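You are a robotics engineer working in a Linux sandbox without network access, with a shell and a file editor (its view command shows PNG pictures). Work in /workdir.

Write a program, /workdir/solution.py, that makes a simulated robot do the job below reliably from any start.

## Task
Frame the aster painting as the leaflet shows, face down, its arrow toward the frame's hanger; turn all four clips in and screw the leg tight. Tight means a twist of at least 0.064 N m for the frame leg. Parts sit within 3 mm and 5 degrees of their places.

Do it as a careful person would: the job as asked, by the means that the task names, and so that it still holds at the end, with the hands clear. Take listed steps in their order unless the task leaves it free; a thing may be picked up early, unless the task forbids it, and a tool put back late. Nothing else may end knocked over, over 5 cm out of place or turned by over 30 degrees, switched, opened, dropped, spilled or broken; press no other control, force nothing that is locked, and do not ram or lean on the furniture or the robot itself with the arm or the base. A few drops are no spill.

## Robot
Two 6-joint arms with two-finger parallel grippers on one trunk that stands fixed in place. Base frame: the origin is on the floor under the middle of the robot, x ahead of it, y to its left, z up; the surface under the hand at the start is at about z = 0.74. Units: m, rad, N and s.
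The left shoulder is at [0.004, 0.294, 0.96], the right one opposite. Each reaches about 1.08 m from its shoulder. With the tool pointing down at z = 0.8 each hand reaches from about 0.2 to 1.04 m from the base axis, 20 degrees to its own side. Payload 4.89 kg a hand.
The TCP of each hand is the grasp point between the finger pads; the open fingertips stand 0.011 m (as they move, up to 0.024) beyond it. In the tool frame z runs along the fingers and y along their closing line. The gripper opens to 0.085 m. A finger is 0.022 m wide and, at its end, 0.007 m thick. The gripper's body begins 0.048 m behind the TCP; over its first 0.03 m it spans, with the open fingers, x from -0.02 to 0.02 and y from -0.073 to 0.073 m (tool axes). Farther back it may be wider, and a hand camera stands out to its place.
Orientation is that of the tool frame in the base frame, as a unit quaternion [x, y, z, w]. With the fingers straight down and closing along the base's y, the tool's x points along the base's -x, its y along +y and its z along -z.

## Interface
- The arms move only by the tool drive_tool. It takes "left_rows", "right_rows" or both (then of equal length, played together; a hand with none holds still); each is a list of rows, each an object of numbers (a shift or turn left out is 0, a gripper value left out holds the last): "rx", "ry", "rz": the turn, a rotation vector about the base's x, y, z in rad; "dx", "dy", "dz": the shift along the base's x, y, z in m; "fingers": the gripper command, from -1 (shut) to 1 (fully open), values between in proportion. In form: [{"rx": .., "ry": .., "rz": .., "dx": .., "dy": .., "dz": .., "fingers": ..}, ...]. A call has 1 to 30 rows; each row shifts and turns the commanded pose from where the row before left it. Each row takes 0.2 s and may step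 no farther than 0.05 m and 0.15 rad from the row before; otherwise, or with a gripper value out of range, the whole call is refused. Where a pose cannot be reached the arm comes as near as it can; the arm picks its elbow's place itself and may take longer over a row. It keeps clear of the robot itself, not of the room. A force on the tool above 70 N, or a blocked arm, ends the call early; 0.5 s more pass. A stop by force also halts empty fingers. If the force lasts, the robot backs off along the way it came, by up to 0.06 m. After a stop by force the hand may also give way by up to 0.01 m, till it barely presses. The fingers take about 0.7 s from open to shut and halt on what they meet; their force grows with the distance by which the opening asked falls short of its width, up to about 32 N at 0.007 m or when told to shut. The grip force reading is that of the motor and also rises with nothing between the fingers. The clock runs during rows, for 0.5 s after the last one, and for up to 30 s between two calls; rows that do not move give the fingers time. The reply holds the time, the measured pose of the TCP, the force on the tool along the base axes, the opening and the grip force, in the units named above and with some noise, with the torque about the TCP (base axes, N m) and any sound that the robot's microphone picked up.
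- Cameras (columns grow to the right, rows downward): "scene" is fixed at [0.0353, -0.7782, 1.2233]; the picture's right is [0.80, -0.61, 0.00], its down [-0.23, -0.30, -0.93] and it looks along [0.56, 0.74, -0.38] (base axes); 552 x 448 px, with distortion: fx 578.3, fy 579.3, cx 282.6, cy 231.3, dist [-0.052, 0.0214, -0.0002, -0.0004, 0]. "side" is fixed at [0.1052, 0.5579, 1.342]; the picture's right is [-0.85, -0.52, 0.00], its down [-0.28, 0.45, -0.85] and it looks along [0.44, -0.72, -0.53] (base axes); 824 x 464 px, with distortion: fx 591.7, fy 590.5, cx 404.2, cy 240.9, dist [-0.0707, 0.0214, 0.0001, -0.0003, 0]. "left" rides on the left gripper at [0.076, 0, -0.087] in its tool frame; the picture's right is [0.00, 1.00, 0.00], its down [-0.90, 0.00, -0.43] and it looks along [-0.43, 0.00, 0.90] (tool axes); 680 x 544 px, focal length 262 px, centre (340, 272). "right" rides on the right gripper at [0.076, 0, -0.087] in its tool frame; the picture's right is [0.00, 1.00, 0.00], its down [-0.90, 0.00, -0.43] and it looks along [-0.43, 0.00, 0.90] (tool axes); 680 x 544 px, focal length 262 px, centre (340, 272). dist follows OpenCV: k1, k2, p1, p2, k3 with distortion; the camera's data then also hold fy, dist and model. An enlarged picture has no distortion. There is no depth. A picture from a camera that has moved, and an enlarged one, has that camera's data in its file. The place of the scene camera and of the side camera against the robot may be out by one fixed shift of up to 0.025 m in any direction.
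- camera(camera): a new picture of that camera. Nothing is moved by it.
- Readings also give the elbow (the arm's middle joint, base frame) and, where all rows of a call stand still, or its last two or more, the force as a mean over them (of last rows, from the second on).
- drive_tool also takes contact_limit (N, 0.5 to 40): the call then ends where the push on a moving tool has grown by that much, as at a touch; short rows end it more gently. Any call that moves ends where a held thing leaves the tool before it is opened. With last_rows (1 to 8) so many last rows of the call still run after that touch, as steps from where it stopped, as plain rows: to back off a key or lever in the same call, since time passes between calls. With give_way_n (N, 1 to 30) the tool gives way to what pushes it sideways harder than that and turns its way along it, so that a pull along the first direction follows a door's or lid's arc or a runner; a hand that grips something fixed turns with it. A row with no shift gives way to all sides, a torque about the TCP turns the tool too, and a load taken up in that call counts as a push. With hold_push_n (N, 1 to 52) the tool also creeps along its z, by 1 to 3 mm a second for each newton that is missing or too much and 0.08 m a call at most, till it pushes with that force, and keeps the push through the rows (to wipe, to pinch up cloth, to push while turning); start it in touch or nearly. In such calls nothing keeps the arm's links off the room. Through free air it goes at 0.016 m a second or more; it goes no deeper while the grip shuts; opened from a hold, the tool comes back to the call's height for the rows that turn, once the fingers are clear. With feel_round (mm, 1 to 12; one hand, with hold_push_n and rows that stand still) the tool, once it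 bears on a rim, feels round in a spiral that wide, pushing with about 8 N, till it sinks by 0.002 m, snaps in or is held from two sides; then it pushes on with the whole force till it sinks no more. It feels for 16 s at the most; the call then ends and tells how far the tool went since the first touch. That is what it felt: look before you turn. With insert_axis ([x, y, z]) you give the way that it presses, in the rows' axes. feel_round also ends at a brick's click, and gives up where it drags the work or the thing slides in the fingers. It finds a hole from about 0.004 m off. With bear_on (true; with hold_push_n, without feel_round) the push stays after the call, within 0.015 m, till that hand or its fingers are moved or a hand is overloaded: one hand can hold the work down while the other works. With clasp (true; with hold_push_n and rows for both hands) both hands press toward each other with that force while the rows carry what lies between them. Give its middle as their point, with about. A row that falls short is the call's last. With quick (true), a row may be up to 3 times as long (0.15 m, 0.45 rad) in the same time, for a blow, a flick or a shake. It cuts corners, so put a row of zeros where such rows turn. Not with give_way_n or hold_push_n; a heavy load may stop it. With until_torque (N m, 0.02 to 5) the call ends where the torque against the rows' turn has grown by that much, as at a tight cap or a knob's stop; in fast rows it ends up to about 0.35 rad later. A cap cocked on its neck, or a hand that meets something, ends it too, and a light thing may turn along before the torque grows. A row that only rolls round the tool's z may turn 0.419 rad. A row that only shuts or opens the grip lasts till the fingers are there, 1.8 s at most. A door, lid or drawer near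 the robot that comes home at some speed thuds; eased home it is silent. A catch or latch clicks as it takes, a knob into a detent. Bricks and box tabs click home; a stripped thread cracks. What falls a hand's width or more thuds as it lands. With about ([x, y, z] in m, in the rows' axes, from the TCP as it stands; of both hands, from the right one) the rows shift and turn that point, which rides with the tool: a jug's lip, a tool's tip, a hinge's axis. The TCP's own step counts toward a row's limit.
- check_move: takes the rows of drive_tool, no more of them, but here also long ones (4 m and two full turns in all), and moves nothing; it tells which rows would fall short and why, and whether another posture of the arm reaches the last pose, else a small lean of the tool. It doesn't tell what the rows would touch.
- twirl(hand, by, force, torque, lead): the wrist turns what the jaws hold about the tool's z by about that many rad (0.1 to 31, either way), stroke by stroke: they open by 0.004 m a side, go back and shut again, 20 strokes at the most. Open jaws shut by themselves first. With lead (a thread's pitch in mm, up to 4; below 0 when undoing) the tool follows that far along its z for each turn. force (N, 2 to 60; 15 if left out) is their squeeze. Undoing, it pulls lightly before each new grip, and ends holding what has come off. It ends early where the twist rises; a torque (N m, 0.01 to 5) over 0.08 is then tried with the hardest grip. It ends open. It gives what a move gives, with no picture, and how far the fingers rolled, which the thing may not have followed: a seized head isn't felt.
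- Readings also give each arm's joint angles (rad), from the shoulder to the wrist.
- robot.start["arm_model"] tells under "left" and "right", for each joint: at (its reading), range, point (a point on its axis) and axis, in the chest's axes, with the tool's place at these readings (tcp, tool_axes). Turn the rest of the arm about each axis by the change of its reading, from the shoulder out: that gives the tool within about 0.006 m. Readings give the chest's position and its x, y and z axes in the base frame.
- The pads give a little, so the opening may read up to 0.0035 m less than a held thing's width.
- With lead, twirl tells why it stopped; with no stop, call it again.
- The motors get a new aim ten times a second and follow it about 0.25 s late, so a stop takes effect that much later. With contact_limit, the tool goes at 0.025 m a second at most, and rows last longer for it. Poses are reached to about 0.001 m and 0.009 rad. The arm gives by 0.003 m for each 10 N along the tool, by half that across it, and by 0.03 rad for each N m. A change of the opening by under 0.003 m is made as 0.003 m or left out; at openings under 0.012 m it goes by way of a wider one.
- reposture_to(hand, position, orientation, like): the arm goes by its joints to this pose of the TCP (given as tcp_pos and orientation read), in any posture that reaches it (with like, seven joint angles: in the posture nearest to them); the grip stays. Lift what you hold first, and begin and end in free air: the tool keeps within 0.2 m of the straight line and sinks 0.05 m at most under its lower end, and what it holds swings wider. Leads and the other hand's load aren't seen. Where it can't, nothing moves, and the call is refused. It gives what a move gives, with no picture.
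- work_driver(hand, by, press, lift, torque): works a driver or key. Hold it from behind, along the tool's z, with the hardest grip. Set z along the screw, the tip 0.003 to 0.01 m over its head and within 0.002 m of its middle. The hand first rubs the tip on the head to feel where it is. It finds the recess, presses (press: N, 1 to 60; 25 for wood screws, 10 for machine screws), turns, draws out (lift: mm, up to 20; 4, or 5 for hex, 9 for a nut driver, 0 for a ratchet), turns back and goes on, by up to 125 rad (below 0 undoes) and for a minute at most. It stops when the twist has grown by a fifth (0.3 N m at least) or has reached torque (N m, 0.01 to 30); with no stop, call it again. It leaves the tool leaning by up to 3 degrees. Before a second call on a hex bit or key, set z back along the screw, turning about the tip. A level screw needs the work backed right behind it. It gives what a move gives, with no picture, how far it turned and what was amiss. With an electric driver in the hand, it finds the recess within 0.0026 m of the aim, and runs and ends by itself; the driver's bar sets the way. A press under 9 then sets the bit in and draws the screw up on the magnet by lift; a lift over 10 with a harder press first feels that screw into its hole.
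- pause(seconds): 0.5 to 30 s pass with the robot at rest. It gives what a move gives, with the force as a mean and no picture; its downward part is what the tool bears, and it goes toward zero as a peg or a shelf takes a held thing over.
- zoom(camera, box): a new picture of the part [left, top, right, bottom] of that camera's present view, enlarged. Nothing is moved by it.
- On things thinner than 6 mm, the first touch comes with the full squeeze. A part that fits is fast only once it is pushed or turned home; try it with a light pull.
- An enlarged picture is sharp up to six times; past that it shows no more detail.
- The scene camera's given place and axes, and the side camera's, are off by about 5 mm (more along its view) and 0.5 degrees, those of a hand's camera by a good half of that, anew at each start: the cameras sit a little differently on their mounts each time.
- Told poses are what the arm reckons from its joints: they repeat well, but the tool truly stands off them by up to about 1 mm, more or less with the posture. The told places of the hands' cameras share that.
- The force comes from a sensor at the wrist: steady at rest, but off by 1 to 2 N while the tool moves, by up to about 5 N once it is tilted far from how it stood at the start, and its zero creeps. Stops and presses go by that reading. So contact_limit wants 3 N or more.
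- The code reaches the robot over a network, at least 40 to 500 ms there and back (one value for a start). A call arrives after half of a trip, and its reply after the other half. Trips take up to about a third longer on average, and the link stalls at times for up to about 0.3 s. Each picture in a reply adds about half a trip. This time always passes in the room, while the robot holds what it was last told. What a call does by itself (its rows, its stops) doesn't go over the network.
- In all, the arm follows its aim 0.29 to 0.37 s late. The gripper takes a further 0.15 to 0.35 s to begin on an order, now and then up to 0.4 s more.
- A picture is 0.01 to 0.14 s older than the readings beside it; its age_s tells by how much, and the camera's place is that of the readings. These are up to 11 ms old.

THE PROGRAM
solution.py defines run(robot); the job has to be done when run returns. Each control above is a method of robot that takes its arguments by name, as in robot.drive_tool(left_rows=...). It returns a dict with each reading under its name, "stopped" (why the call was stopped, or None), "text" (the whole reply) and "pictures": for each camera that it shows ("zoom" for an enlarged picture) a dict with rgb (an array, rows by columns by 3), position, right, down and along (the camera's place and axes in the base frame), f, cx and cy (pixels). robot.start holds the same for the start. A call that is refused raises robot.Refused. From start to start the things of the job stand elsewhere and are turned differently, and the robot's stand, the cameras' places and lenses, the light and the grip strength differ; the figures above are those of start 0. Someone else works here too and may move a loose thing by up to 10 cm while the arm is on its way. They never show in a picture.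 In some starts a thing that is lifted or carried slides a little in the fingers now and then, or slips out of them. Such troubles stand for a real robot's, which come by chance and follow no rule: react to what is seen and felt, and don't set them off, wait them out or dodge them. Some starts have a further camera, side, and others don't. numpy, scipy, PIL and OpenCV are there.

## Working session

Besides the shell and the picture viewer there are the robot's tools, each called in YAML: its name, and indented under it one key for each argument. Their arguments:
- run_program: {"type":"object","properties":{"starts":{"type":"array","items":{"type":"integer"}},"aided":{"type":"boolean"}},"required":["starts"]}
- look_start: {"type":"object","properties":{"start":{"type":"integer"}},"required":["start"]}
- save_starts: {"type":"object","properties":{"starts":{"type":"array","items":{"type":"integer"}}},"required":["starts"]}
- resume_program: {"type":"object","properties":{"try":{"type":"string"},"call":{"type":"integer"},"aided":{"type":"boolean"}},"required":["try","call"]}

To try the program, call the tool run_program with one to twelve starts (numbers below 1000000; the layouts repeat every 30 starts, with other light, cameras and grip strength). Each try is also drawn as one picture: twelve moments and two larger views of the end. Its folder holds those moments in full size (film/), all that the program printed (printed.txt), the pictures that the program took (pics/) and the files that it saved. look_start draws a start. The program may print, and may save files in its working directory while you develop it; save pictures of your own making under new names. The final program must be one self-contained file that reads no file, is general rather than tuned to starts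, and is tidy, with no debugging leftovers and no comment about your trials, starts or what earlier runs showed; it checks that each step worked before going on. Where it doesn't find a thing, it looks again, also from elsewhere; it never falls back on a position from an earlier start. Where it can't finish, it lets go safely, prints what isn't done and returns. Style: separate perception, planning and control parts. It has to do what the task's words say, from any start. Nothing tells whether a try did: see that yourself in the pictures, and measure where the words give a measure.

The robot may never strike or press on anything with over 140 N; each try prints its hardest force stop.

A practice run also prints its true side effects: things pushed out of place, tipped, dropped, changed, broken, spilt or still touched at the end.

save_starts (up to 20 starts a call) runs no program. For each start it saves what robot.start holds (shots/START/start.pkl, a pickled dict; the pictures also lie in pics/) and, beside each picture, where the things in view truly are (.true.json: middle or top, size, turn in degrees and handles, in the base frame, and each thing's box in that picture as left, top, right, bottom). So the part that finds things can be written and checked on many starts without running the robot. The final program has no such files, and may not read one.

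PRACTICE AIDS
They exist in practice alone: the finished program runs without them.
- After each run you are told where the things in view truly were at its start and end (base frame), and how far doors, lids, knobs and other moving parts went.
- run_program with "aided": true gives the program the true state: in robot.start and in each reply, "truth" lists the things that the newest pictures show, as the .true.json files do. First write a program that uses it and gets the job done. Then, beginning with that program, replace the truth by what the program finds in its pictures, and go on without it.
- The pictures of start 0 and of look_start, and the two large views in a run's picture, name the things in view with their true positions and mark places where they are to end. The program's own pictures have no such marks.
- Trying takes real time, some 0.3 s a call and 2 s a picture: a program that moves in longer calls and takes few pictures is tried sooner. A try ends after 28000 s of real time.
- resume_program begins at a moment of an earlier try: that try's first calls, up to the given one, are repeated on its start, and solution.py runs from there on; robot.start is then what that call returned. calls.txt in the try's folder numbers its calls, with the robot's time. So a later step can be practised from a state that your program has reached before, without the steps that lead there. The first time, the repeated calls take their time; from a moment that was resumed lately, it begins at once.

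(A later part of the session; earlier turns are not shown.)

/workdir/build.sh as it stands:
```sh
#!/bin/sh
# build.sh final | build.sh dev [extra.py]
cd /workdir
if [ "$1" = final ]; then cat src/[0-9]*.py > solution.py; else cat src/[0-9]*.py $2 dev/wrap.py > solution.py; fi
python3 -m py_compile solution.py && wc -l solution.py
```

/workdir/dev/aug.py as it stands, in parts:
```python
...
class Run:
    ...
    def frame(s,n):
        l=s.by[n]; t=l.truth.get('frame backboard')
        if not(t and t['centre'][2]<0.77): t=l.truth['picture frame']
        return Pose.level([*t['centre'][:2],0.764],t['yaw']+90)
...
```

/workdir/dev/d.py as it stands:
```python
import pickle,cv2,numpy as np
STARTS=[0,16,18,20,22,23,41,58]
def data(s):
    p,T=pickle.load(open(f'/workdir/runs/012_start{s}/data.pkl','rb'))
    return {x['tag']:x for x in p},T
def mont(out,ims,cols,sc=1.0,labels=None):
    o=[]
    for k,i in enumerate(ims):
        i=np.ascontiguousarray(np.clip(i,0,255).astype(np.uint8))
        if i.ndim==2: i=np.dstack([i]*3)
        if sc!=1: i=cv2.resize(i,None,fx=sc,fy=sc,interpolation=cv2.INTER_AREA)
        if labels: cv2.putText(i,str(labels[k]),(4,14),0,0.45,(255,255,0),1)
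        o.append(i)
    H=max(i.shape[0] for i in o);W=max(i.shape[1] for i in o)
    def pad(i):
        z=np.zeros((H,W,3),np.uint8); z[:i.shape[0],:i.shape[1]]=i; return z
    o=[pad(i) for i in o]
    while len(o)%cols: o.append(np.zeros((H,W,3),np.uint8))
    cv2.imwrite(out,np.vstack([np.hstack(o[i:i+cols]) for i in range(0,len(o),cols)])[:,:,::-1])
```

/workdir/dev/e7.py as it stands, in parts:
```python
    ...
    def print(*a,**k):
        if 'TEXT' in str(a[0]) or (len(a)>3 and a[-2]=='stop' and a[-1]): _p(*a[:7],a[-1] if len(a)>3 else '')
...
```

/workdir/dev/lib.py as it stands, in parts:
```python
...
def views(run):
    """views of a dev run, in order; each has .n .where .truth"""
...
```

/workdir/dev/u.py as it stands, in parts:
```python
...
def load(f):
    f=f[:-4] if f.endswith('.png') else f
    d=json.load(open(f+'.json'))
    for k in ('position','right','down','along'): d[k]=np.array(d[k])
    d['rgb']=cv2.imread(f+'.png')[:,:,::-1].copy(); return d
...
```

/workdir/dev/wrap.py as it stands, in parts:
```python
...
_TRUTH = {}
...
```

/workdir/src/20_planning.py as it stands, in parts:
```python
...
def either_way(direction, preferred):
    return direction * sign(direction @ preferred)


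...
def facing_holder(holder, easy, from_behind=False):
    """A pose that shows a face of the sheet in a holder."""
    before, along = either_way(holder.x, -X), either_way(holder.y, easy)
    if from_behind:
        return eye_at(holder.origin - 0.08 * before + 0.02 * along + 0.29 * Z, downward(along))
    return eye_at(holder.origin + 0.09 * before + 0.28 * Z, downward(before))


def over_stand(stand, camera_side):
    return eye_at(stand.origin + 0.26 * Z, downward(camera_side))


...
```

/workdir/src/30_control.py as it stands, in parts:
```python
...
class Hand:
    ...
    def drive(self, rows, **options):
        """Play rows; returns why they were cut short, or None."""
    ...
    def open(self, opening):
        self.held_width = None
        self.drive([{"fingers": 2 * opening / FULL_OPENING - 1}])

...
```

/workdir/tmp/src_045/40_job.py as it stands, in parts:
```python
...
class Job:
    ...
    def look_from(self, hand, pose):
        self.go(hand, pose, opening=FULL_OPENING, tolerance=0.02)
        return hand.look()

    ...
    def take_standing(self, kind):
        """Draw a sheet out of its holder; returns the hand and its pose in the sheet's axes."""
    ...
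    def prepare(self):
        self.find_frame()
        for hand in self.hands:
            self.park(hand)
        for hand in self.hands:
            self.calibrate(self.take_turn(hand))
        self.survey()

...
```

```bash
cd /workdir
cp -r src tmp/src_052
cat > dev/x_drop.py <<'E'
def _state(job):
    P = lambda p: (p.origin.tolist(), p.axes.tolist())
    return dict(board=P(job.board), frame=P(job.frame), block=P(job.block), holders={k: P(v) for k, v in job.holders.items()},
                active=job.hands.index(job.active), hands=[(h.mount.tolist(), h.gains.tolist(), float(h.board_height)) for h in job.hands])
def dev_run(robot):
    job = Job(robot); job.prepare()
    rng = np.random.default_rng(int(abs(job.frame.origin[0] * 1e7)) % 100000)
    states = []
    kinds = [('pane', 'painting')[rng.integers(2)], ('mount', 'backboard')[rng.integers(2)]]
    for kind in kinds:
        hand, grip = job.take_standing(kind)
        up = rng.uniform(0.012, 0.05)
        side = -hand.side
        rows = [dict(dz=up / 2, dx=rng.uniform(-0.001, 0.001))] * 2 + [dict(dz=(0.054 - up) / 2, fingers=-0.85), dict(dz=(0.054 - up) / 2)]
        rows += [{}] * int(rng.integers(0, 3)) + [dict(dy=0.022 * side, dx=-0.003, rz=0.05 * side)] * 3
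        hand.held_width = None
        hand.drive(rows)
        holder = job.holders[kind]
        states.append((robot.n, kind, _state(job)))
        for pose in (over_stand(holder, either_way(holder.y, hand.easy)), facing_holder(holder, hand.easy), facing_holder(holder, hand.easy, True)):
            job.look_from(hand, pose)
        t = _TRUTH[{'pane': 'acrylic pane', 'mount': 'window mount', 'painting': 'aster painting', 'backboard': 'frame backboard'}[kind]]
        print(kind, 'call', states[-1][0], 'up %.0f' % (up * 1e3), ((np.array(t['centre']) - holder.origin) * 1e3).round(0), t['yaw'], t.get('tilt'), t.get('foot_top_z'))
    _pickle.dump(states, open('states.pkl', 'wb'))
E
./build.sh dev dev/x_drop.py
```

```text
1482 solution.py
```

run_program:
  starts: [0,1,2,3,4,5,6,7,8,9,10,11]
  aided: true

```text
start 0: the program ran to its end; ended at 180 s after 89 calls; force stops 0; side effects: none; picture: runs/056_start0/film.png
truly, at the start (base frame, m): acrylic pane middle [0.395, -0.325, 0.799], turned -90.0 degrees; window mount middle [0.53, 0.155, 0.799], turned -90.0 degrees; aster painting middle [0.53, -0.325, 0.799], turned -90.0 degrees; frame backboard middle [0.391, 0.155, 0.799], turned -90.0 degrees; frame leg middle [0.36, -0.155, 0.788], turned -90.0 degrees; left turn clip middle [0.502, -0.002, 0.767], turned to 0.0 degrees (shut 0.0, open 90.0); far turn clip middle [0.558, -0.053, 0.767], turned to 0.0 degrees (shut 0.0, open 90.0); picture frame leaflet middle [0.768, -0.059, 0.873], turned -99.0 degrees; picture frame middle [0.5, -0.085, 0.757], turned -90.0 degrees; picture frame drawing board middle [0.47, -0.085, 0.75], turned -90.0 degrees; near turn clip middle [0.442, -0.133, 0.767], turned to 0.0 degrees (shut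 0.0, open 90.0); right turn clip middle [0.498, -0.168, 0.767], turned to 0.0 degrees (shut 0.0, open 90.0)
truly, at the end (base frame, m): acrylic pane middle [0.338, -0.325, 0.752], turned -90.0 degrees; window mount middle [0.53, 0.155, 0.799], turned -90.0 degrees; aster painting middle [0.53, -0.325, 0.799], turned -90.0 degrees; frame backboard middle [0.339, 0.147, 0.754], turned -90.0 degrees; frame leg middle [0.36, -0.155, 0.788], turned -90.0 degrees; left turn clip middle [0.503, -0.002, 0.767], turned to 0.0 degrees (shut 0.0, open 90.0); far turn clip middle [0.558, -0.053, 0.767], turned to 0.0 degrees (shut 0.0, open 90.0); picture frame middle [0.5, -0.085, 0.757], turned -90.0 degrees; picture frame drawing board middle [0.47, -0.085, 0.75], turned -90.0 degrees; near turn clip middle [0.442, -0.133, 0.767], turned to 0.0 degrees (shut 0.0, open 90.0); right turn clip middle [0.498, -0.168, 0.767], turned to 0.0 degrees (shut 0.0, open 90.0); picture frame leaflet middle [0.768, -0.059, 0.873], turned -99.0 degrees
truly, parts that move: left turn clip turns from 0 (shut) to 90 (open) degrees: 0 at the start, 0 to 0 on the way, 0 at the end; far turn clip turns from 0 (shut) to 90 (open) degrees: 0 at the start, 0 to 0 on the way, 0 at the end; near turn clip turns from 0 (shut) to 90 (open) degrees: 0 at the start, 0 to 0 on the way, 0 at the end; right turn clip turns from 0 (shut) to 90 (open) degrees: 0 at the start, 0 to 0 on the way, 0 at the end
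pane call 64 up 26 [-56.  -2.  -8.] -90.0 10 [0.742, 0.762]
backboard call 83 up 19 [-55.  -8.  -6.] -90.0 175 [0.745, 0.763]

start 1: the program ran to its end; ended at 176 s after 87 calls; force stops 0; side effects: none; picture: runs/056_start1/film.png
truly, at the start (base frame, m): acrylic pane middle [0.345, -0.275, 0.799], turned -90.0 degrees; window mount middle [0.48, 0.205, 0.799], turned -90.0 degrees; aster painting middle [0.48, -0.275, 0.799], turned -90.0 degrees; frame backboard middle [0.341, 0.205, 0.799], turned -90.0 degrees; frame leg middle [0.31, -0.105, 0.788], turned -90.0 degrees; picture frame leaflet middle [0.709, 0.033, 0.873], turned -90.0 degrees; left turn clip middle [0.452, 0.048, 0.767], turned to 0.0 degrees (shut 0.0, open 90.0); far turn clip middle [0.508, -0.003, 0.767], turned to 0.0 degrees (shut 0.0, open 90.0); picture frame middle [0.45, -0.035, 0.757], turned -90.0 degrees; picture frame drawing board middle [0.42, -0.035, 0.75], turned -90.0 degrees; right turn clip middle [0.448, -0.118, 0.767], turned to 0.0 degrees (shut 0.0, open 90.0); near turn clip middle [0.392, -0.083, 0.767], turned to 0.0 degrees (shut 0.0, open 90.0)
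truly, at the end (base frame, m): acrylic pane middle [0.345, -0.275, 0.799], turned -90.0 degrees; window mount middle [0.425, 0.205, 0.755], turned -90.0 degrees; aster painting middle [0.536, -0.274, 0.754], turned -90.0 degrees; frame backboard middle [0.34, 0.205, 0.799], turned -90.0 degrees; frame leg middle [0.31, -0.105, 0.788], turned -90.0 degrees; picture frame leaflet middle [0.709, 0.033, 0.873], turned -90.0 degrees; left turn clip middle [0.452, 0.048, 0.767], turned to 0.0 degrees (shut 0.0, open 90.0); far turn clip middle [0.508, -0.003, 0.767], turned to 0.0 degrees (shut 0.0, open 90.0); picture frame middle [0.45, -0.035, 0.757], turned -90.0 degrees; picture frame drawing board middle [0.42, -0.035, 0.75], turned -90.0 degrees; near turn clip middle [0.392, -0.083, 0.767], turned to 0.0 degrees (shut 0.0, open 90.0); right turn clip middle [0.448, -0.118, 0.767], turned to 0.0 degrees (shut 0.0, open 90.0)
truly, parts that move: left turn clip turns from 0 (shut) to 90 (open) degrees: 0 at the start, 0 to 0 on the way, 0 at the end; far turn clip turns from 0 (shut) to 90 (open) degrees: 0 at the start, 0 to 0 on the way, 0 at the end; right turn clip turns from 0 (shut) to 90 (open) degrees: 0 at the start, 0 to 0 on the way, 0 at the end; near turn clip turns from 0 (shut) to 90 (open) degrees: 0 at the start, 0 to 0 on the way, 0 at the end
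painting call 65 up 29 [57.  0. -6.] -90.0 172 [0.746, 0.762]
mount call 81 up 14 [-56.  -1.  -5.] -90.0 7 [0.748, 0.763]

start 2: the program ran to its end; ended at 196 s after 86 calls; force stops 0; side effects: none; picture: runs/056_start2/film.png
truly, at the start (base frame, m): acrylic pane middle [0.295, -0.225, 0.799], turned -90.0 degrees; window mount middle [0.43, 0.255, 0.799], turned -90.0 degrees; aster painting middle [0.43, -0.225, 0.799], turned -90.0 degrees; frame backboard middle [0.291, 0.255, 0.799], turned -90.0 degrees; frame leg middle [0.26, -0.055, 0.788], turned -90.0 degrees; picture frame leaflet middle [0.663, 0.143, 0.873], turned -94.0 degrees; left turn clip middle [0.402, 0.098, 0.767], turned to 0.0 degrees (shut 0.0, open 90.0); right turn clip middle [0.398, -0.068, 0.767], turned to 0.0 degrees (shut 0.0, open 90.0); far turn clip middle [0.458, 0.047, 0.767], turned to 0.0 degrees (shut 0.0, open 90.0); near turn clip middle [0.342, -0.033, 0.767], turned to 0.0 degrees (shut 0.0, open 90.0); picture frame middle [0.4, 0.015, 0.757], turned -90.0 degrees; picture frame drawing board middle [0.37, 0.015, 0.75], turned -90.0 degrees
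truly, at the end (base frame, m): acrylic pane middle [0.238, -0.225, 0.752], turned -90.0 degrees; window mount middle [0.491, 0.255, 0.749], turned -90.0 degrees; aster painting middle [0.43, -0.225, 0.799], turned -90.0 degrees; frame backboard middle [0.29, 0.255, 0.799], turned -90.0 degrees; frame leg middle [0.26, -0.055, 0.788], turned -90.0 degrees; picture frame leaflet middle [0.663, 0.143, 0.873], turned -94.0 degrees; left turn clip middle [0.403, 0.098, 0.767], turned to 0.0 degrees (shut 0.0, open 90.0); far turn clip middle [0.458, 0.047, 0.767], turned to 0.0 degrees (shut 0.0, open 90.0); picture frame middle [0.4, 0.015, 0.757], turned -90.0 degrees; picture frame drawing board middle [0.37, 0.015, 0.75], turned -90.0 degrees; near turn clip middle [0.342, -0.034, 0.767], turned to 0.0 degrees (shut 0.0, open 90.0); right turn clip middle [0.398, -0.068, 0.767], turned to 0.0 degrees (shut 0.0, open 90.0)
truly, parts that move: left turn clip turns from 0 (shut) to 90 (open) degrees: 0 at the start, 0 to 0 on the way, 0 at the end; right turn clip turns from 0 (shut) to 90 (open) degrees: 0 at the start, 0 to 0 on the way, 0 at the end; far turn clip turns from 0 (shut) to 90 (open) degrees: 0 at the start, 0 to 0 on the way, 0 at the end; near turn clip turns from 0 (shut) to 90 (open) degrees: 0 at the start, 0 to 0 on the way, 0 at the end
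pane call 64 up 46 [-57.  -1.  -8.] -90.0 10 [0.742, 0.762]
mount call 80 up 16 [ 61.   1. -11.] -90.0 180 [0.748, 0.75]

start 3: the program ran to its end; ended at 169 s after 86 calls; force stops 0; side effects: none; picture: runs/056_start3/film.png
truly, at the start (base frame, m): acrylic pane middle [0.295, -0.225, 0.799], turned -90.0 degrees; window mount middle [0.43, 0.255, 0.799], turned -90.0 degrees; aster painting middle [0.43, -0.225, 0.799], turned -90.0 degrees; frame backboard middle [0.291, 0.255, 0.799], turned -90.0 degrees; frame leg middle [0.26, -0.055, 0.788], turned -90.0 degrees; picture frame leaflet middle [0.657, 0.018, 0.873], turned -87.0 degrees; right turn clip middle [0.398, -0.068, 0.767], turned to 0.0 degrees (shut 0.0, open 90.0); left turn clip middle [0.402, 0.098, 0.767], turned to 0.0 degrees (shut 0.0, open 90.0); far turn clip middle [0.458, 0.047, 0.767], turned to 0.0 degrees (shut 0.0, open 90.0); near turn clip middle [0.342, -0.033, 0.767], turned to 0.0 degrees (shut 0.0, open 90.0); picture frame middle [0.4, 0.015, 0.757], turned -90.0 degrees; picture frame drawing board middle [0.37, 0.015, 0.75], turned -90.0 degrees
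truly, at the end (base frame, m): acrylic pane middle [0.295, -0.225, 0.799], turned -90.0 degrees; window mount middle [0.43, 0.255, 0.799], turned -90.0 degrees; aster painting middle [0.428, -0.222, 0.799], turned -90.0 degrees; frame backboard middle [0.29, 0.255, 0.799], turned -90.0 degrees; frame leg middle [0.26, -0.055, 0.788], turned -90.0 degrees; left turn clip middle [0.402, 0.098, 0.767], turned to 0.0 degrees (shut 0.0, open 90.0); far turn clip middle [0.458, 0.047, 0.767], turned to 0.0 degrees (shut 0.0, open 90.0); picture frame leaflet middle [0.657, 0.018, 0.873], turned -87.0 degrees; picture frame middle [0.4, 0.015, 0.757], turned -90.0 degrees; picture frame drawing board middle [0.37, 0.015, 0.75], turned -90.0 degrees; near turn clip middle [0.342, -0.033, 0.767], turned to 0.0 degrees (shut 0.0, open 90.0); right turn clip middle [0.397, -0.068, 0.767], turned to 0.0 degrees (shut 0.0, open 90.0)
truly, parts that move: right turn clip turns from 0 (shut) to 90 (open) degrees: 0 at the start, 0 to 0 on the way, 0 at the end; left turn clip turns from 0 (shut) to 90 (open) degrees: 0 at the start, 0 to 0 on the way, 0 at the end; far turn clip turns from 0 (shut) to 90 (open) degrees: 0 at the start, 0 to 0 on the way, 0 at the end; near turn clip turns from 0 (shut) to 90 (open) degrees: 0 at the start, 0 to 0 on the way, 0 at the end
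painting call 64 up 42 [-0.  4. 39.] -90.0 88 [0.748, 0.85]
mount call 80 up 19 [ 0.  1. 39.] -90.0 90 [0.748, 0.85]

start 4: the program ran to its end; ended at 175 s after 87 calls; force stops 0; side effects: none; picture: runs/056_start4/film.png
truly, at the start (base frame, m): acrylic pane middle [0.295, -0.225, 0.799], turned -90.0 degrees; window mount middle [0.43, 0.255, 0.799], turned -90.0 degrees; aster painting middle [0.43, -0.225, 0.799], turned -90.0 degrees; frame backboard middle [0.291, 0.255, 0.799], turned -90.0 degrees; frame leg middle [0.26, -0.055, 0.788], turned -90.0 degrees; picture frame leaflet middle [0.676, -0.047, 0.873], turned -95.0 degrees; right turn clip middle [0.398, -0.068, 0.767], turned to 0.0 degrees (shut 0.0, open 90.0); near turn clip middle [0.342, -0.033, 0.767], turned to 0.0 degrees (shut 0.0, open 90.0); far turn clip middle [0.458, 0.047, 0.767], turned to 0.0 degrees (shut 0.0, open 90.0); picture frame middle [0.4, 0.015, 0.757], turned -90.0 degrees; left turn clip middle [0.402, 0.098, 0.767], turned to 0.0 degrees (shut 0.0, open 90.0); picture frame drawing board middle [0.37, 0.015, 0.75], turned -90.0 degrees
truly, at the end (base frame, m): acrylic pane middle [0.295, -0.225, 0.799], turned -90.0 degrees; window mount middle [0.43, 0.254, 0.799], turned -90.0 degrees; aster painting middle [0.374, -0.224, 0.755], turned -90.0 degrees; frame backboard middle [0.29, 0.255, 0.799], turned -90.0 degrees; frame leg middle [0.26, -0.055, 0.788], turned -90.0 degrees; left turn clip middle [0.403, 0.098, 0.767], turned to 0.0 degrees (shut 0.0, open 90.0); far turn clip middle [0.458, 0.047, 0.767], turned to 0.0 degrees (shut 0.0, open 90.0); picture frame middle [0.4, 0.015, 0.757], turned -90.0 degrees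; picture frame drawing board middle [0.37, 0.015, 0.75], turned -90.0 degrees; picture frame leaflet middle [0.676, -0.047, 0.873], turned -95.0 degrees; near turn clip middle [0.342, -0.033, 0.767], turned to 0.0 degrees (shut 0.0, open 90.0); right turn clip middle [0.398, -0.068, 0.767], turned to 0.0 degrees (shut 0.0, open 90.0)
truly, parts that move: right turn clip turns from 0 (shut) to 90 (open) degrees: 0 at the start, 0 to 0 on the way, 0 at the end; near turn clip turns from 0 (shut) to 90 (open) degrees: 0 at the start, 0 to 0 on the way, 0 at the end; far turn clip turns from 0 (shut) to 90 (open) degrees: 0 at the start, 0 to 0 on the way, 0 at the end; left turn clip turns from 0 (shut) to 90 (open) degrees: 0 at the start, 0 to 0 on the way, 0 at the end
painting call 64 up 38 [-55.   0.  -5.] -90.0 7 [0.748, 0.762]
mount call 81 up 45 [-0. -2. 39.] -90.0 90 [0.748, 0.85]

start 5: the program ran to its end; ended at 189 s after 88 calls; force stops 0; side effects: none; picture: runs/056_start5/film.png
truly, at the start (base frame, m): acrylic pane middle [0.295, -0.225, 0.799], turned -90.0 degrees; window mount middle [0.43, 0.255, 0.799], turned -90.0 degrees; aster painting middle [0.43, -0.225, 0.799], turned -90.0 degrees; frame backboard middle [0.291, 0.255, 0.799], turned -90.0 degrees; frame leg middle [0.26, -0.055, 0.788], turned -90.0 degrees; picture frame leaflet middle [0.642, 0.012, 0.873], turned -90.0 degrees; right turn clip middle [0.398, -0.068, 0.767], turned to 0.0 degrees (shut 0.0, open 90.0); far turn clip middle [0.458, 0.047, 0.767], turned to 0.0 degrees (shut 0.0, open 90.0); near turn clip middle [0.342, -0.033, 0.767], turned to 0.0 degrees (shut 0.0, open 90.0); picture frame middle [0.4, 0.015, 0.757], turned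 -90.0 degrees; picture frame drawing board middle [0.37, 0.015, 0.75], turned -90.0 degrees; left turn clip middle [0.402, 0.098, 0.767], turned to 0.0 degrees (shut 0.0, open 90.0)
truly, at the end (base frame, m): acrylic pane middle [0.238, -0.226, 0.752], turned -90.0 degrees; window mount middle [0.43, 0.255, 0.799], turned -90.0 degrees; aster painting middle [0.43, -0.225, 0.799], turned -90.0 degrees; frame backboard middle [0.291, 0.254, 0.799], turned -90.0 degrees; frame leg middle [0.26, -0.055, 0.788], turned -90.0 degrees; left turn clip middle [0.403, 0.098, 0.767], turned to 0.0 degrees (shut 0.0, open 90.0); far turn clip middle [0.458, 0.047, 0.767], turned to 0.0 degrees (shut 0.0, open 90.0); picture frame middle [0.4, 0.015, 0.757], turned -90.0 degrees; picture frame drawing board middle [0.37, 0.015, 0.75], turned -90.0 degrees; near turn clip middle [0.342, -0.033, 0.767], turned to 0.0 degrees (shut 0.0, open 90.0); right turn clip middle [0.398, -0.068, 0.767], turned to 0.0 degrees (shut 0.0, open 90.0); picture frame leaflet middle [0.642, 0.012, 0.873], turned -90.0 degrees
truly, parts that move: right turn clip turns from 0 (shut) to 90 (open) degrees: 0 at the start, 0 to 0 on the way, 0 at the end; far turn clip turns from 0 (shut) to 90 (open) degrees: 0 at the start, 0 to 0 on the way, 0 at the end; near turn clip turns from 0 (shut) to 90 (open) degrees: 0 at the start, 0 to 0 on the way, 0 at the end; left turn clip turns from 0 (shut) to 90 (open) degrees: 0 at the start, 0 to 0 on the way, 0 at the end
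pane call 64 up 22 [-56.  -0.  -8.] -90.0 10 [0.742, 0.763]
backboard call 82 up 26 [-3. -2. 39.] -90.0 91 [0.748, 0.85]

start 6: the program ran to its end; ended at 191 s after 87 calls; force stops 0; side effects: none; picture: runs/056_start6/film.png
truly, at the start (base frame, m): acrylic pane middle [0.295, -0.225, 0.799], turned -90.0 degrees; window mount middle [0.43, 0.255, 0.799], turned -90.0 degrees; aster painting middle [0.43, -0.225, 0.799], turned -90.0 degrees; frame backboard middle [0.291, 0.255, 0.799], turned -90.0 degrees; frame leg middle [0.26, -0.055, 0.788], turned -90.0 degrees; picture frame leaflet middle [0.669, 0.026, 0.873], turned -84.0 degrees; far turn clip middle [0.458, 0.047, 0.767], turned to 0.0 degrees (shut 0.0, open 90.0); left turn clip middle [0.402, 0.098, 0.767], turned to 0.0 degrees (shut 0.0, open 90.0); right turn clip middle [0.398, -0.068, 0.767], turned to 0.0 degrees (shut 0.0, open 90.0); near turn clip middle [0.342, -0.033, 0.767], turned to 0.0 degrees (shut 0.0, open 90.0); picture frame middle [0.4, 0.015, 0.757], turned -90.0 degrees; light switch rocker middle [0.986, 0.35, 1.143], turned to 7.0 degrees (shut -7.0, open 7.0); picture frame drawing board middle [0.37, 0.015, 0.75], turned -90.0 degrees
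truly, at the end (base frame, m): acrylic pane middle [0.294, -0.225, 0.799], turned -90.0 degrees; window mount middle [0.486, 0.256, 0.754], turned -90.0 degrees; aster painting middle [0.43, -0.225, 0.799], turned -90.0 degrees; frame backboard middle [0.29, 0.255, 0.799], turned -90.0 degrees; frame leg middle [0.26, -0.055, 0.788], turned -90.0 degrees; left turn clip middle [0.402, 0.098, 0.767], turned to 0.0 degrees (shut 0.0, open 90.0); far turn clip middle [0.458, 0.047, 0.767], turned to 0.0 degrees (shut 0.0, open 90.0); picture frame leaflet middle [0.669, 0.026, 0.873], turned -84.0 degrees; picture frame middle [0.4, 0.015, 0.757], turned -90.0 degrees; picture frame drawing board middle [0.37, 0.015, 0.75], turned -90.0 degrees; near turn clip middle [0.342, -0.033, 0.767], turned to 0.0 degrees (shut 0.0, open 90.0); right turn clip middle [0.397, -0.068, 0.767], turned to 0.0 degrees (shut 0.0, open 90.0)
truly, parts that move: far turn clip turns from 0 (shut) to 90 (open) degrees: 0 at the start, 0 to 0 on the way, 0 at the end; left turn clip turns from 0 (shut) to 90 (open) degrees: 0 at the start, 0 to 0 on the way, 0 at the end; right turn clip turns from 0 (shut) to 90 (open) degrees: 0 at the start, 0 to 0 on the way, 0 at the end; near turn clip turns from 0 (shut) to 90 (open) degrees: 0 at the start, 0 to 0 on the way, 0 at the end; light switch rocker turns from -7 (shut) to 7 (open) degrees: 7 at the start, 7 to 7 on the way, 7 at the end
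pane call 64 up 49 [ 0.  0. 39.] -90.0 89 [0.748, 0.85]
mount call 81 up 27 [57.  1. -6.] -90.0 172 [0.746, 0.763]

start 7: the program ran to its end; ended at 173 s after 88 calls; force stops 0; side effects: none; picture: runs/056_start7/film.png
truly, at the start (base frame, m): acrylic pane middle [0.395, -0.225, 0.799], turned -90.0 degrees; window mount middle [0.53, 0.255, 0.799], turned -90.0 degrees; aster painting middle [0.53, -0.225, 0.799], turned -90.0 degrees; frame backboard middle [0.391, 0.255, 0.799], turned -90.0 degrees; frame leg middle [0.36, -0.055, 0.788], turned -90.0 degrees; left turn clip middle [0.502, 0.098, 0.767], turned to 0.0 degrees (shut 0.0, open 90.0); far turn clip middle [0.558, 0.047, 0.767], turned to 0.0 degrees (shut 0.0, open 90.0); picture frame middle [0.5, 0.015, 0.757], turned -90.0 degrees; picture frame drawing board middle [0.47, 0.015, 0.75], turned -90.0 degrees; right turn clip middle [0.498, -0.068, 0.767], turned to 0.0 degrees (shut 0.0, open 90.0); near turn clip middle [0.442, -0.033, 0.767], turned to 0.0 degrees (shut 0.0, open 90.0); picture frame leaflet middle [0.784, -0.068, 0.873], turned -78.0 degrees
truly, at the end (base frame, m): acrylic pane middle [0.395, -0.225, 0.799], turned -90.0 degrees; window mount middle [0.53, 0.255, 0.799], turned -90.0 degrees; aster painting middle [0.587, -0.225, 0.754], turned -90.0 degrees; frame backboard middle [0.339, 0.257, 0.754], turned -92.0 degrees; frame leg middle [0.36, -0.055, 0.788], turned -90.0 degrees; left turn clip middle [0.503, 0.098, 0.767], turned to 0.0 degrees (shut 0.0, open 90.0); far turn clip middle [0.558, 0.047, 0.767], turned to 0.0 degrees (shut 0.0, open 90.0); picture frame middle [0.5, 0.015, 0.757], turned -90.0 degrees;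 picture frame drawing board middle [0.47, 0.015, 0.75], turned -90.0 degrees; near turn clip middle [0.442, -0.033, 0.767], turned to 0.0 degrees (shut 0.0, open 90.0); right turn clip middle [0.498, -0.068, 0.767], turned to 0.0 degrees (shut 0.0, open 90.0); picture frame leaflet middle [0.784, -0.068, 0.873], turned -78.0 degrees
truly, parts that move: left turn clip turns from 0 (shut) to 90 (open) degrees: 0 at the start, 0 to 0 on the way, 0 at the end; far turn clip turns from 0 (shut) to 90 (open) degrees: 0 at the start, 0 to 0 on the way, 0 at the end; right turn clip turns from 0 (shut) to 90 (open) degrees: 0 at the start, 0 to 0 on the way, 0 at the end; near turn clip turns from 0 (shut) to 90 (open) degrees: 0 at the start, 0 to 0 on the way, 0 at the end
painting call 64 up 27 [58.  1. -6.] -90.0 172 [0.745, 0.762]
backboard call 82 up 38 [-55.   3.  -6.] -92.0 175 [0.745, 0.764]

start 8: the program ran to its end; ended at 171 s after 88 calls; force stops 0; side effects: none; picture: runs/056_start8/film.png
truly, at the start (base frame, m): acrylic pane middle [0.395, -0.225, 0.799], turned -90.0 degrees; window mount middle [0.53, 0.255, 0.799], turned -90.0 degrees; aster painting middle [0.53, -0.225, 0.799], turned -90.0 degrees; frame backboard middle [0.391, 0.255, 0.799], turned -90.0 degrees; frame leg middle [0.36, -0.055, 0.788], turned -90.0 degrees; right turn clip middle [0.498, -0.068, 0.767], turned to 0.0 degrees (shut 0.0, open 90.0); picture frame leaflet middle [0.79, 0.076, 0.873], turned -76.0 degrees; near turn clip middle [0.442, -0.033, 0.767], turned to 0.0 degrees (shut 0.0, open 90.0); picture frame middle [0.5, 0.015, 0.757], turned -90.0 degrees; far turn clip middle [0.558, 0.047, 0.767], turned to 0.0 degrees (shut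 0.0, open 90.0); picture frame drawing board middle [0.47, 0.015, 0.75], turned -90.0 degrees; left turn clip middle [0.502, 0.098, 0.767], turned to 0.0 degrees (shut 0.0, open 90.0); light switch rocker middle [1.086, 0.35, 1.143], turned to 7.0 degrees (shut -7.0, open 7.0)
truly, at the end (base frame, m): acrylic pane middle [0.451, -0.225, 0.755], turned -90.0 degrees; window mount middle [0.53, 0.255, 0.799], turned -90.0 degrees; aster painting middle [0.53, -0.225, 0.799], turned -90.0 degrees; frame backboard middle [0.339, 0.255, 0.754], turned -91.0 degrees; frame leg middle [0.36, -0.055, 0.788], turned -90.0 degrees; left turn clip middle [0.503, 0.098, 0.767], turned to 0.0 degrees (shut 0.0, open 90.0); far turn clip middle [0.558, 0.047, 0.767], turned to 0.0 degrees (shut 0.0, open 90.0); picture frame middle [0.5, 0.015, 0.757], turned -90.0 degrees; picture frame drawing board middle [0.47, 0.015, 0.75], turned -90.0 degrees; near turn clip middle [0.442, -0.033, 0.767], turned to 0.0 degrees (shut 0.0, open 90.0); right turn clip middle [0.498, -0.068, 0.767], turned to 0.0 degrees (shut 0.0, open 90.0); picture frame leaflet middle [0.79, 0.076, 0.873], turned -76.0 degrees
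truly, parts that move: right turn clip turns from 0 (shut) to 90 (open) degrees: 0 at the start, 0 to 0 on the way, 0 at the end; near turn clip turns from 0 (shut) to 90 (open) degrees: 0 at the start, 0 to 0 on the way, 0 at the end; far turn clip turns from 0 (shut) to 90 (open) degrees: 0 at the start, 0 to 0 on the way, 0 at the end; left turn clip turns from 0 (shut) to 90 (open) degrees: 0 at the start, 0 to 0 on the way, 0 at the end; light switch rocker turns from -7 (shut) to 7 (open) degrees: 7 at the start, 7 to 7 on the way, 7 at the end
pane call 64 up 21 [55. -1. -6.] -90.0 173 [0.748, 0.762]
backboard call 82 up 26 [-57.   0.  -7.] -91.0 175 [0.745, 0.764]

start 9: the program ran to its end; ended at 169 s after 88 calls; force stops 0; side effects: none; picture: runs/056_start9/film.png
truly, at the start (base frame, m): acrylic pane middle [0.295, -0.225, 0.799], turned -90.0 degrees; window mount middle [0.43, 0.255, 0.799], turned -90.0 degrees; aster painting middle [0.43, -0.225, 0.799], turned -90.0 degrees; frame backboard middle [0.291, 0.255, 0.799], turned -90.0 degrees; frame leg middle [0.26, -0.055, 0.788], turned -90.0 degrees; picture frame leaflet middle [0.681, 0.052, 0.873], turned -85.0 degrees; far turn clip middle [0.458, 0.047, 0.767], turned to 0.0 degrees (shut 0.0, open 90.0); left turn clip middle [0.402, 0.098, 0.767], turned to 0.0 degrees (shut 0.0, open 90.0); picture frame middle [0.4, 0.015, 0.757], turned -90.0 degrees; right turn clip middle [0.398, -0.068, 0.767], turned to 0.0 degrees (shut 0.0, open 90.0); light switch rocker middle [0.986, 0.35, 1.143], turned to 7.0 degrees (shut -7.0, open 7.0); picture frame drawing board middle [0.37, 0.015, 0.75], turned -90.0 degrees
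truly, at the end (base frame, m): acrylic pane middle [0.295, -0.225, 0.799], turned -90.0 degrees; window mount middle [0.375, 0.255, 0.755], turned -90.0 degrees; aster painting middle [0.492, -0.225, 0.749], turned -90.0 degrees; frame backboard middle [0.29, 0.255, 0.799], turned -90.0 degrees; frame leg middle [0.26, -0.055, 0.788], turned -90.0 degrees; left turn clip middle [0.403, 0.098, 0.767], turned to 0.0 degrees (shut 0.0, open 90.0); far turn clip middle [0.458, 0.047, 0.767], turned to 0.0 degrees (shut 0.0, open 90.0); picture frame leaflet middle [0.681, 0.052, 0.873], turned -85.0 degrees; picture frame middle [0.4, 0.015, 0.757], turned -90.0 degrees; picture frame drawing board middle [0.37, 0.015, 0.75], turned -90.0 degrees; near turn clip middle [0.342, -0.033, 0.767], turned to 0.0 degrees (shut 0.0, open 90.0); right turn clip middle [0.398, -0.068, 0.767], turned to 0.0 degrees (shut 0.0, open 90.0)
truly, parts that move: far turn clip turns from 0 (shut) to 90 (open) degrees: 0 at the start, 0 to 0 on the way, 0 at the end; left turn clip turns from 0 (shut) to 90 (open) degrees: 0 at the start, 0 to 0 on the way, 0 at the end; right turn clip turns from 0 (shut) to 90 (open) degrees: 0 at the start, 0 to 0 on the way, 0 at the end; light switch rocker turns from -7 (shut) to 7 (open) degrees: 7 at the start, 7 to 7 on the way, 7 at the end; near turn clip turns from 0 (shut) to 90 (open) degrees: 0 at the start, 0 to 0 on the way, 0 at the end
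painting call 66 up 27 [ 62.  -1. -12.] -90.0 180 [0.748, 0.75]
mount call 82 up 13 [-55.   1.  -6.] -90.0 7 [0.748, 0.763]

start 10: the program ran to its end; ended at 168 s after 88 calls; force stops 0; side effects: none; picture: runs/056_start10/film.png
truly, at the start (base frame, m): acrylic pane middle [0.345, -0.325, 0.799], turned -90.0 degrees; window mount middle [0.48, 0.155, 0.799], turned -90.0 degrees; aster painting middle [0.48, -0.325, 0.799], turned -90.0 degrees; frame backboard middle [0.341, 0.155, 0.799], turned -90.0 degrees; frame leg middle [0.31, -0.155, 0.788], turned -90.0 degrees; left turn clip middle [0.452, -0.002, 0.767], turned to 0.0 degrees (shut 0.0, open 90.0); far turn clip middle [0.508, -0.053, 0.767], turned to 0.0 degrees (shut 0.0, open 90.0); picture frame leaflet middle [0.731, -0.086, 0.873], turned -90.0 degrees; picture frame middle [0.45, -0.085, 0.757], turned -90.0 degrees; picture frame drawing board middle [0.42, -0.085, 0.75], turned -90.0 degrees; near turn clip middle [0.392, -0.133, 0.767], turned to 0.0 degrees (shut 0.0, open 90.0); right turn clip middle [0.448, -0.168, 0.767], turned to 0.0 degrees (shut 0.0, open 90.0)
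truly, at the end (base frame, m): acrylic pane middle [0.345, -0.325, 0.799], turned -90.0 degrees; window mount middle [0.48, 0.155, 0.799], turned -90.0 degrees; aster painting middle [0.419, -0.325, 0.749], turned -90.0 degrees; frame backboard middle [0.341, 0.153, 0.799], turned -90.0 degrees; frame leg middle [0.31, -0.155, 0.788], turned -90.0 degrees; left turn clip middle [0.453, -0.002, 0.767], turned to 0.0 degrees (shut 0.0, open 90.0); far turn clip middle [0.508, -0.053, 0.767], turned to 0.0 degrees (shut 0.0, open 90.0); picture frame middle [0.45, -0.085, 0.757], turned -90.0 degrees; picture frame drawing board middle [0.42, -0.085, 0.75], turned -90.0 degrees; near turn clip middle [0.392, -0.133, 0.767], turned to 0.0 degrees (shut 0.0, open 90.0); right turn clip middle [0.448, -0.168, 0.767], turned to 0.0 degrees (shut 0.0, open 90.0); picture frame leaflet middle [0.731, -0.086, 0.873], turned -90.0 degrees
truly, parts that move: left turn clip turns from 0 (shut) to 90 (open) degrees: 0 at the start, 0 to 0 on the way, 0 at the end; far turn clip turns from 0 (shut) to 90 (open) degrees: 0 at the start, 0 to 0 on the way, 0 at the end; near turn clip turns from 0 (shut) to 90 (open) degrees: 0 at the start, 0 to 0 on the way, 0 at the end; right turn clip turns from 0 (shut) to 90 (open) degrees: 0 at the start, 0 to 0 on the way, 0 at the end
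painting call 64 up 15 [-61.   1. -11.] -90.0 0 [0.748, 0.75]
backboard call 82 up 18 [-4. -1. 39.] -90.0 91 [0.748, 0.85]

start 11: the program ran to its end; ended at 198 s after 88 calls; force stops 0; side effects: none; picture: runs/056_start11/film.png
truly, at the start (base frame, m): acrylic pane middle [0.395, -0.125, 0.799], turned -90.0 degrees; window mount middle [0.53, 0.355, 0.799], turned -90.0 degrees; aster painting middle [0.53, -0.125, 0.799], turned -90.0 degrees; frame backboard middle [0.391, 0.355, 0.799], turned -90.0 degrees; frame leg middle [0.36, 0.045, 0.788], turned -90.0 degrees; right turn clip middle [0.498, 0.032, 0.767], turned to 0.0 degrees (shut 0.0, open 90.0); near turn clip middle [0.442, 0.067, 0.767], turned to 0.0 degrees (shut 0.0, open 90.0); picture frame middle [0.5, 0.115, 0.757], turned -90.0 degrees; far turn clip middle [0.558, 0.147, 0.767], turned to 0.0 degrees (shut 0.0, open 90.0); picture frame drawing board middle [0.47, 0.115, 0.75], turned -90.0 degrees; left turn clip middle [0.502, 0.198, 0.767], turned to 0.0 degrees (shut 0.0, open 90.0); picture frame leaflet middle [0.78, 0.174, 0.873], turned -83.0 degrees
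truly, at the end (base frame, m): acrylic pane middle [0.338, -0.126, 0.752], turned -90.0 degrees; window mount middle [0.53, 0.355, 0.799], turned -90.0 degrees; aster painting middle [0.53, -0.125, 0.799], turned -90.0 degrees; frame backboard middle [0.341, 0.355, 0.754], turned -91.0 degrees; frame leg middle [0.36, 0.045, 0.788], turned -90.0 degrees; left turn clip middle [0.503, 0.198, 0.767], turned to 0.0 degrees (shut 0.0, open 90.0); far turn clip middle [0.558, 0.147, 0.767], turned to 0.0 degrees (shut 0.0, open 90.0); picture frame middle [0.5, 0.115, 0.757], turned -90.0 degrees; picture frame drawing board middle [0.47, 0.115, 0.75], turned -90.0 degrees; near turn clip middle [0.442, 0.066, 0.767], turned to 0.0 degrees (shut 0.0, open 90.0); right turn clip middle [0.498, 0.032, 0.767], turned to 0.0 degrees (shut 0.0, open 90.0); picture frame leaflet middle [0.78, 0.174, 0.873], turned -83.0 degrees
truly, parts that move: right turn clip turns from 0 (shut) to 90 (open) degrees: 0 at the start, 0 to 0 on the way, 0 at the end; near turn clip turns from 0 (shut) to 90 (open) degrees: 0 at the start, 0 to 0 on the way, 0 at the end; far turn clip turns from 0 (shut) to 90 (open) degrees: 0 at the start, 0 to 0 on the way, 0 at the end; left turn clip turns from 0 (shut) to 90 (open) degrees: 0 at the start, 0 to 0 on the way, 0 at the end
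pane call 64 up 27 [-58.   0.  -8.] -90.0 10 [0.742, 0.762]
backboard call 82 up 33 [-52.  -0.  -6.] -91.0 175 [0.745, 0.764]
```

```bash
cd /workdir; ./build.sh final
cd dev; cat > t50.py <<'E'
from lib import *
ims=[];lab=[]
for s,k in ((0,0),(0,1),(1,0),(8,0)):
    vs=views(f'056_start{s}'); st=pickle.load(open(f'/workdir/runs/056_start{s}/states.pkl','rb'))
    n,kind,_=st[k]
    for v in [v for v in vs if v.n>n][:3]:
        ims.append(v().raw); lab.append(f'{s} {kind}')
mont('/workdir/tmp/m.png',ims,3,0.7,lab)
E
python3 t50.py
```

```text
1395 solution.py
```

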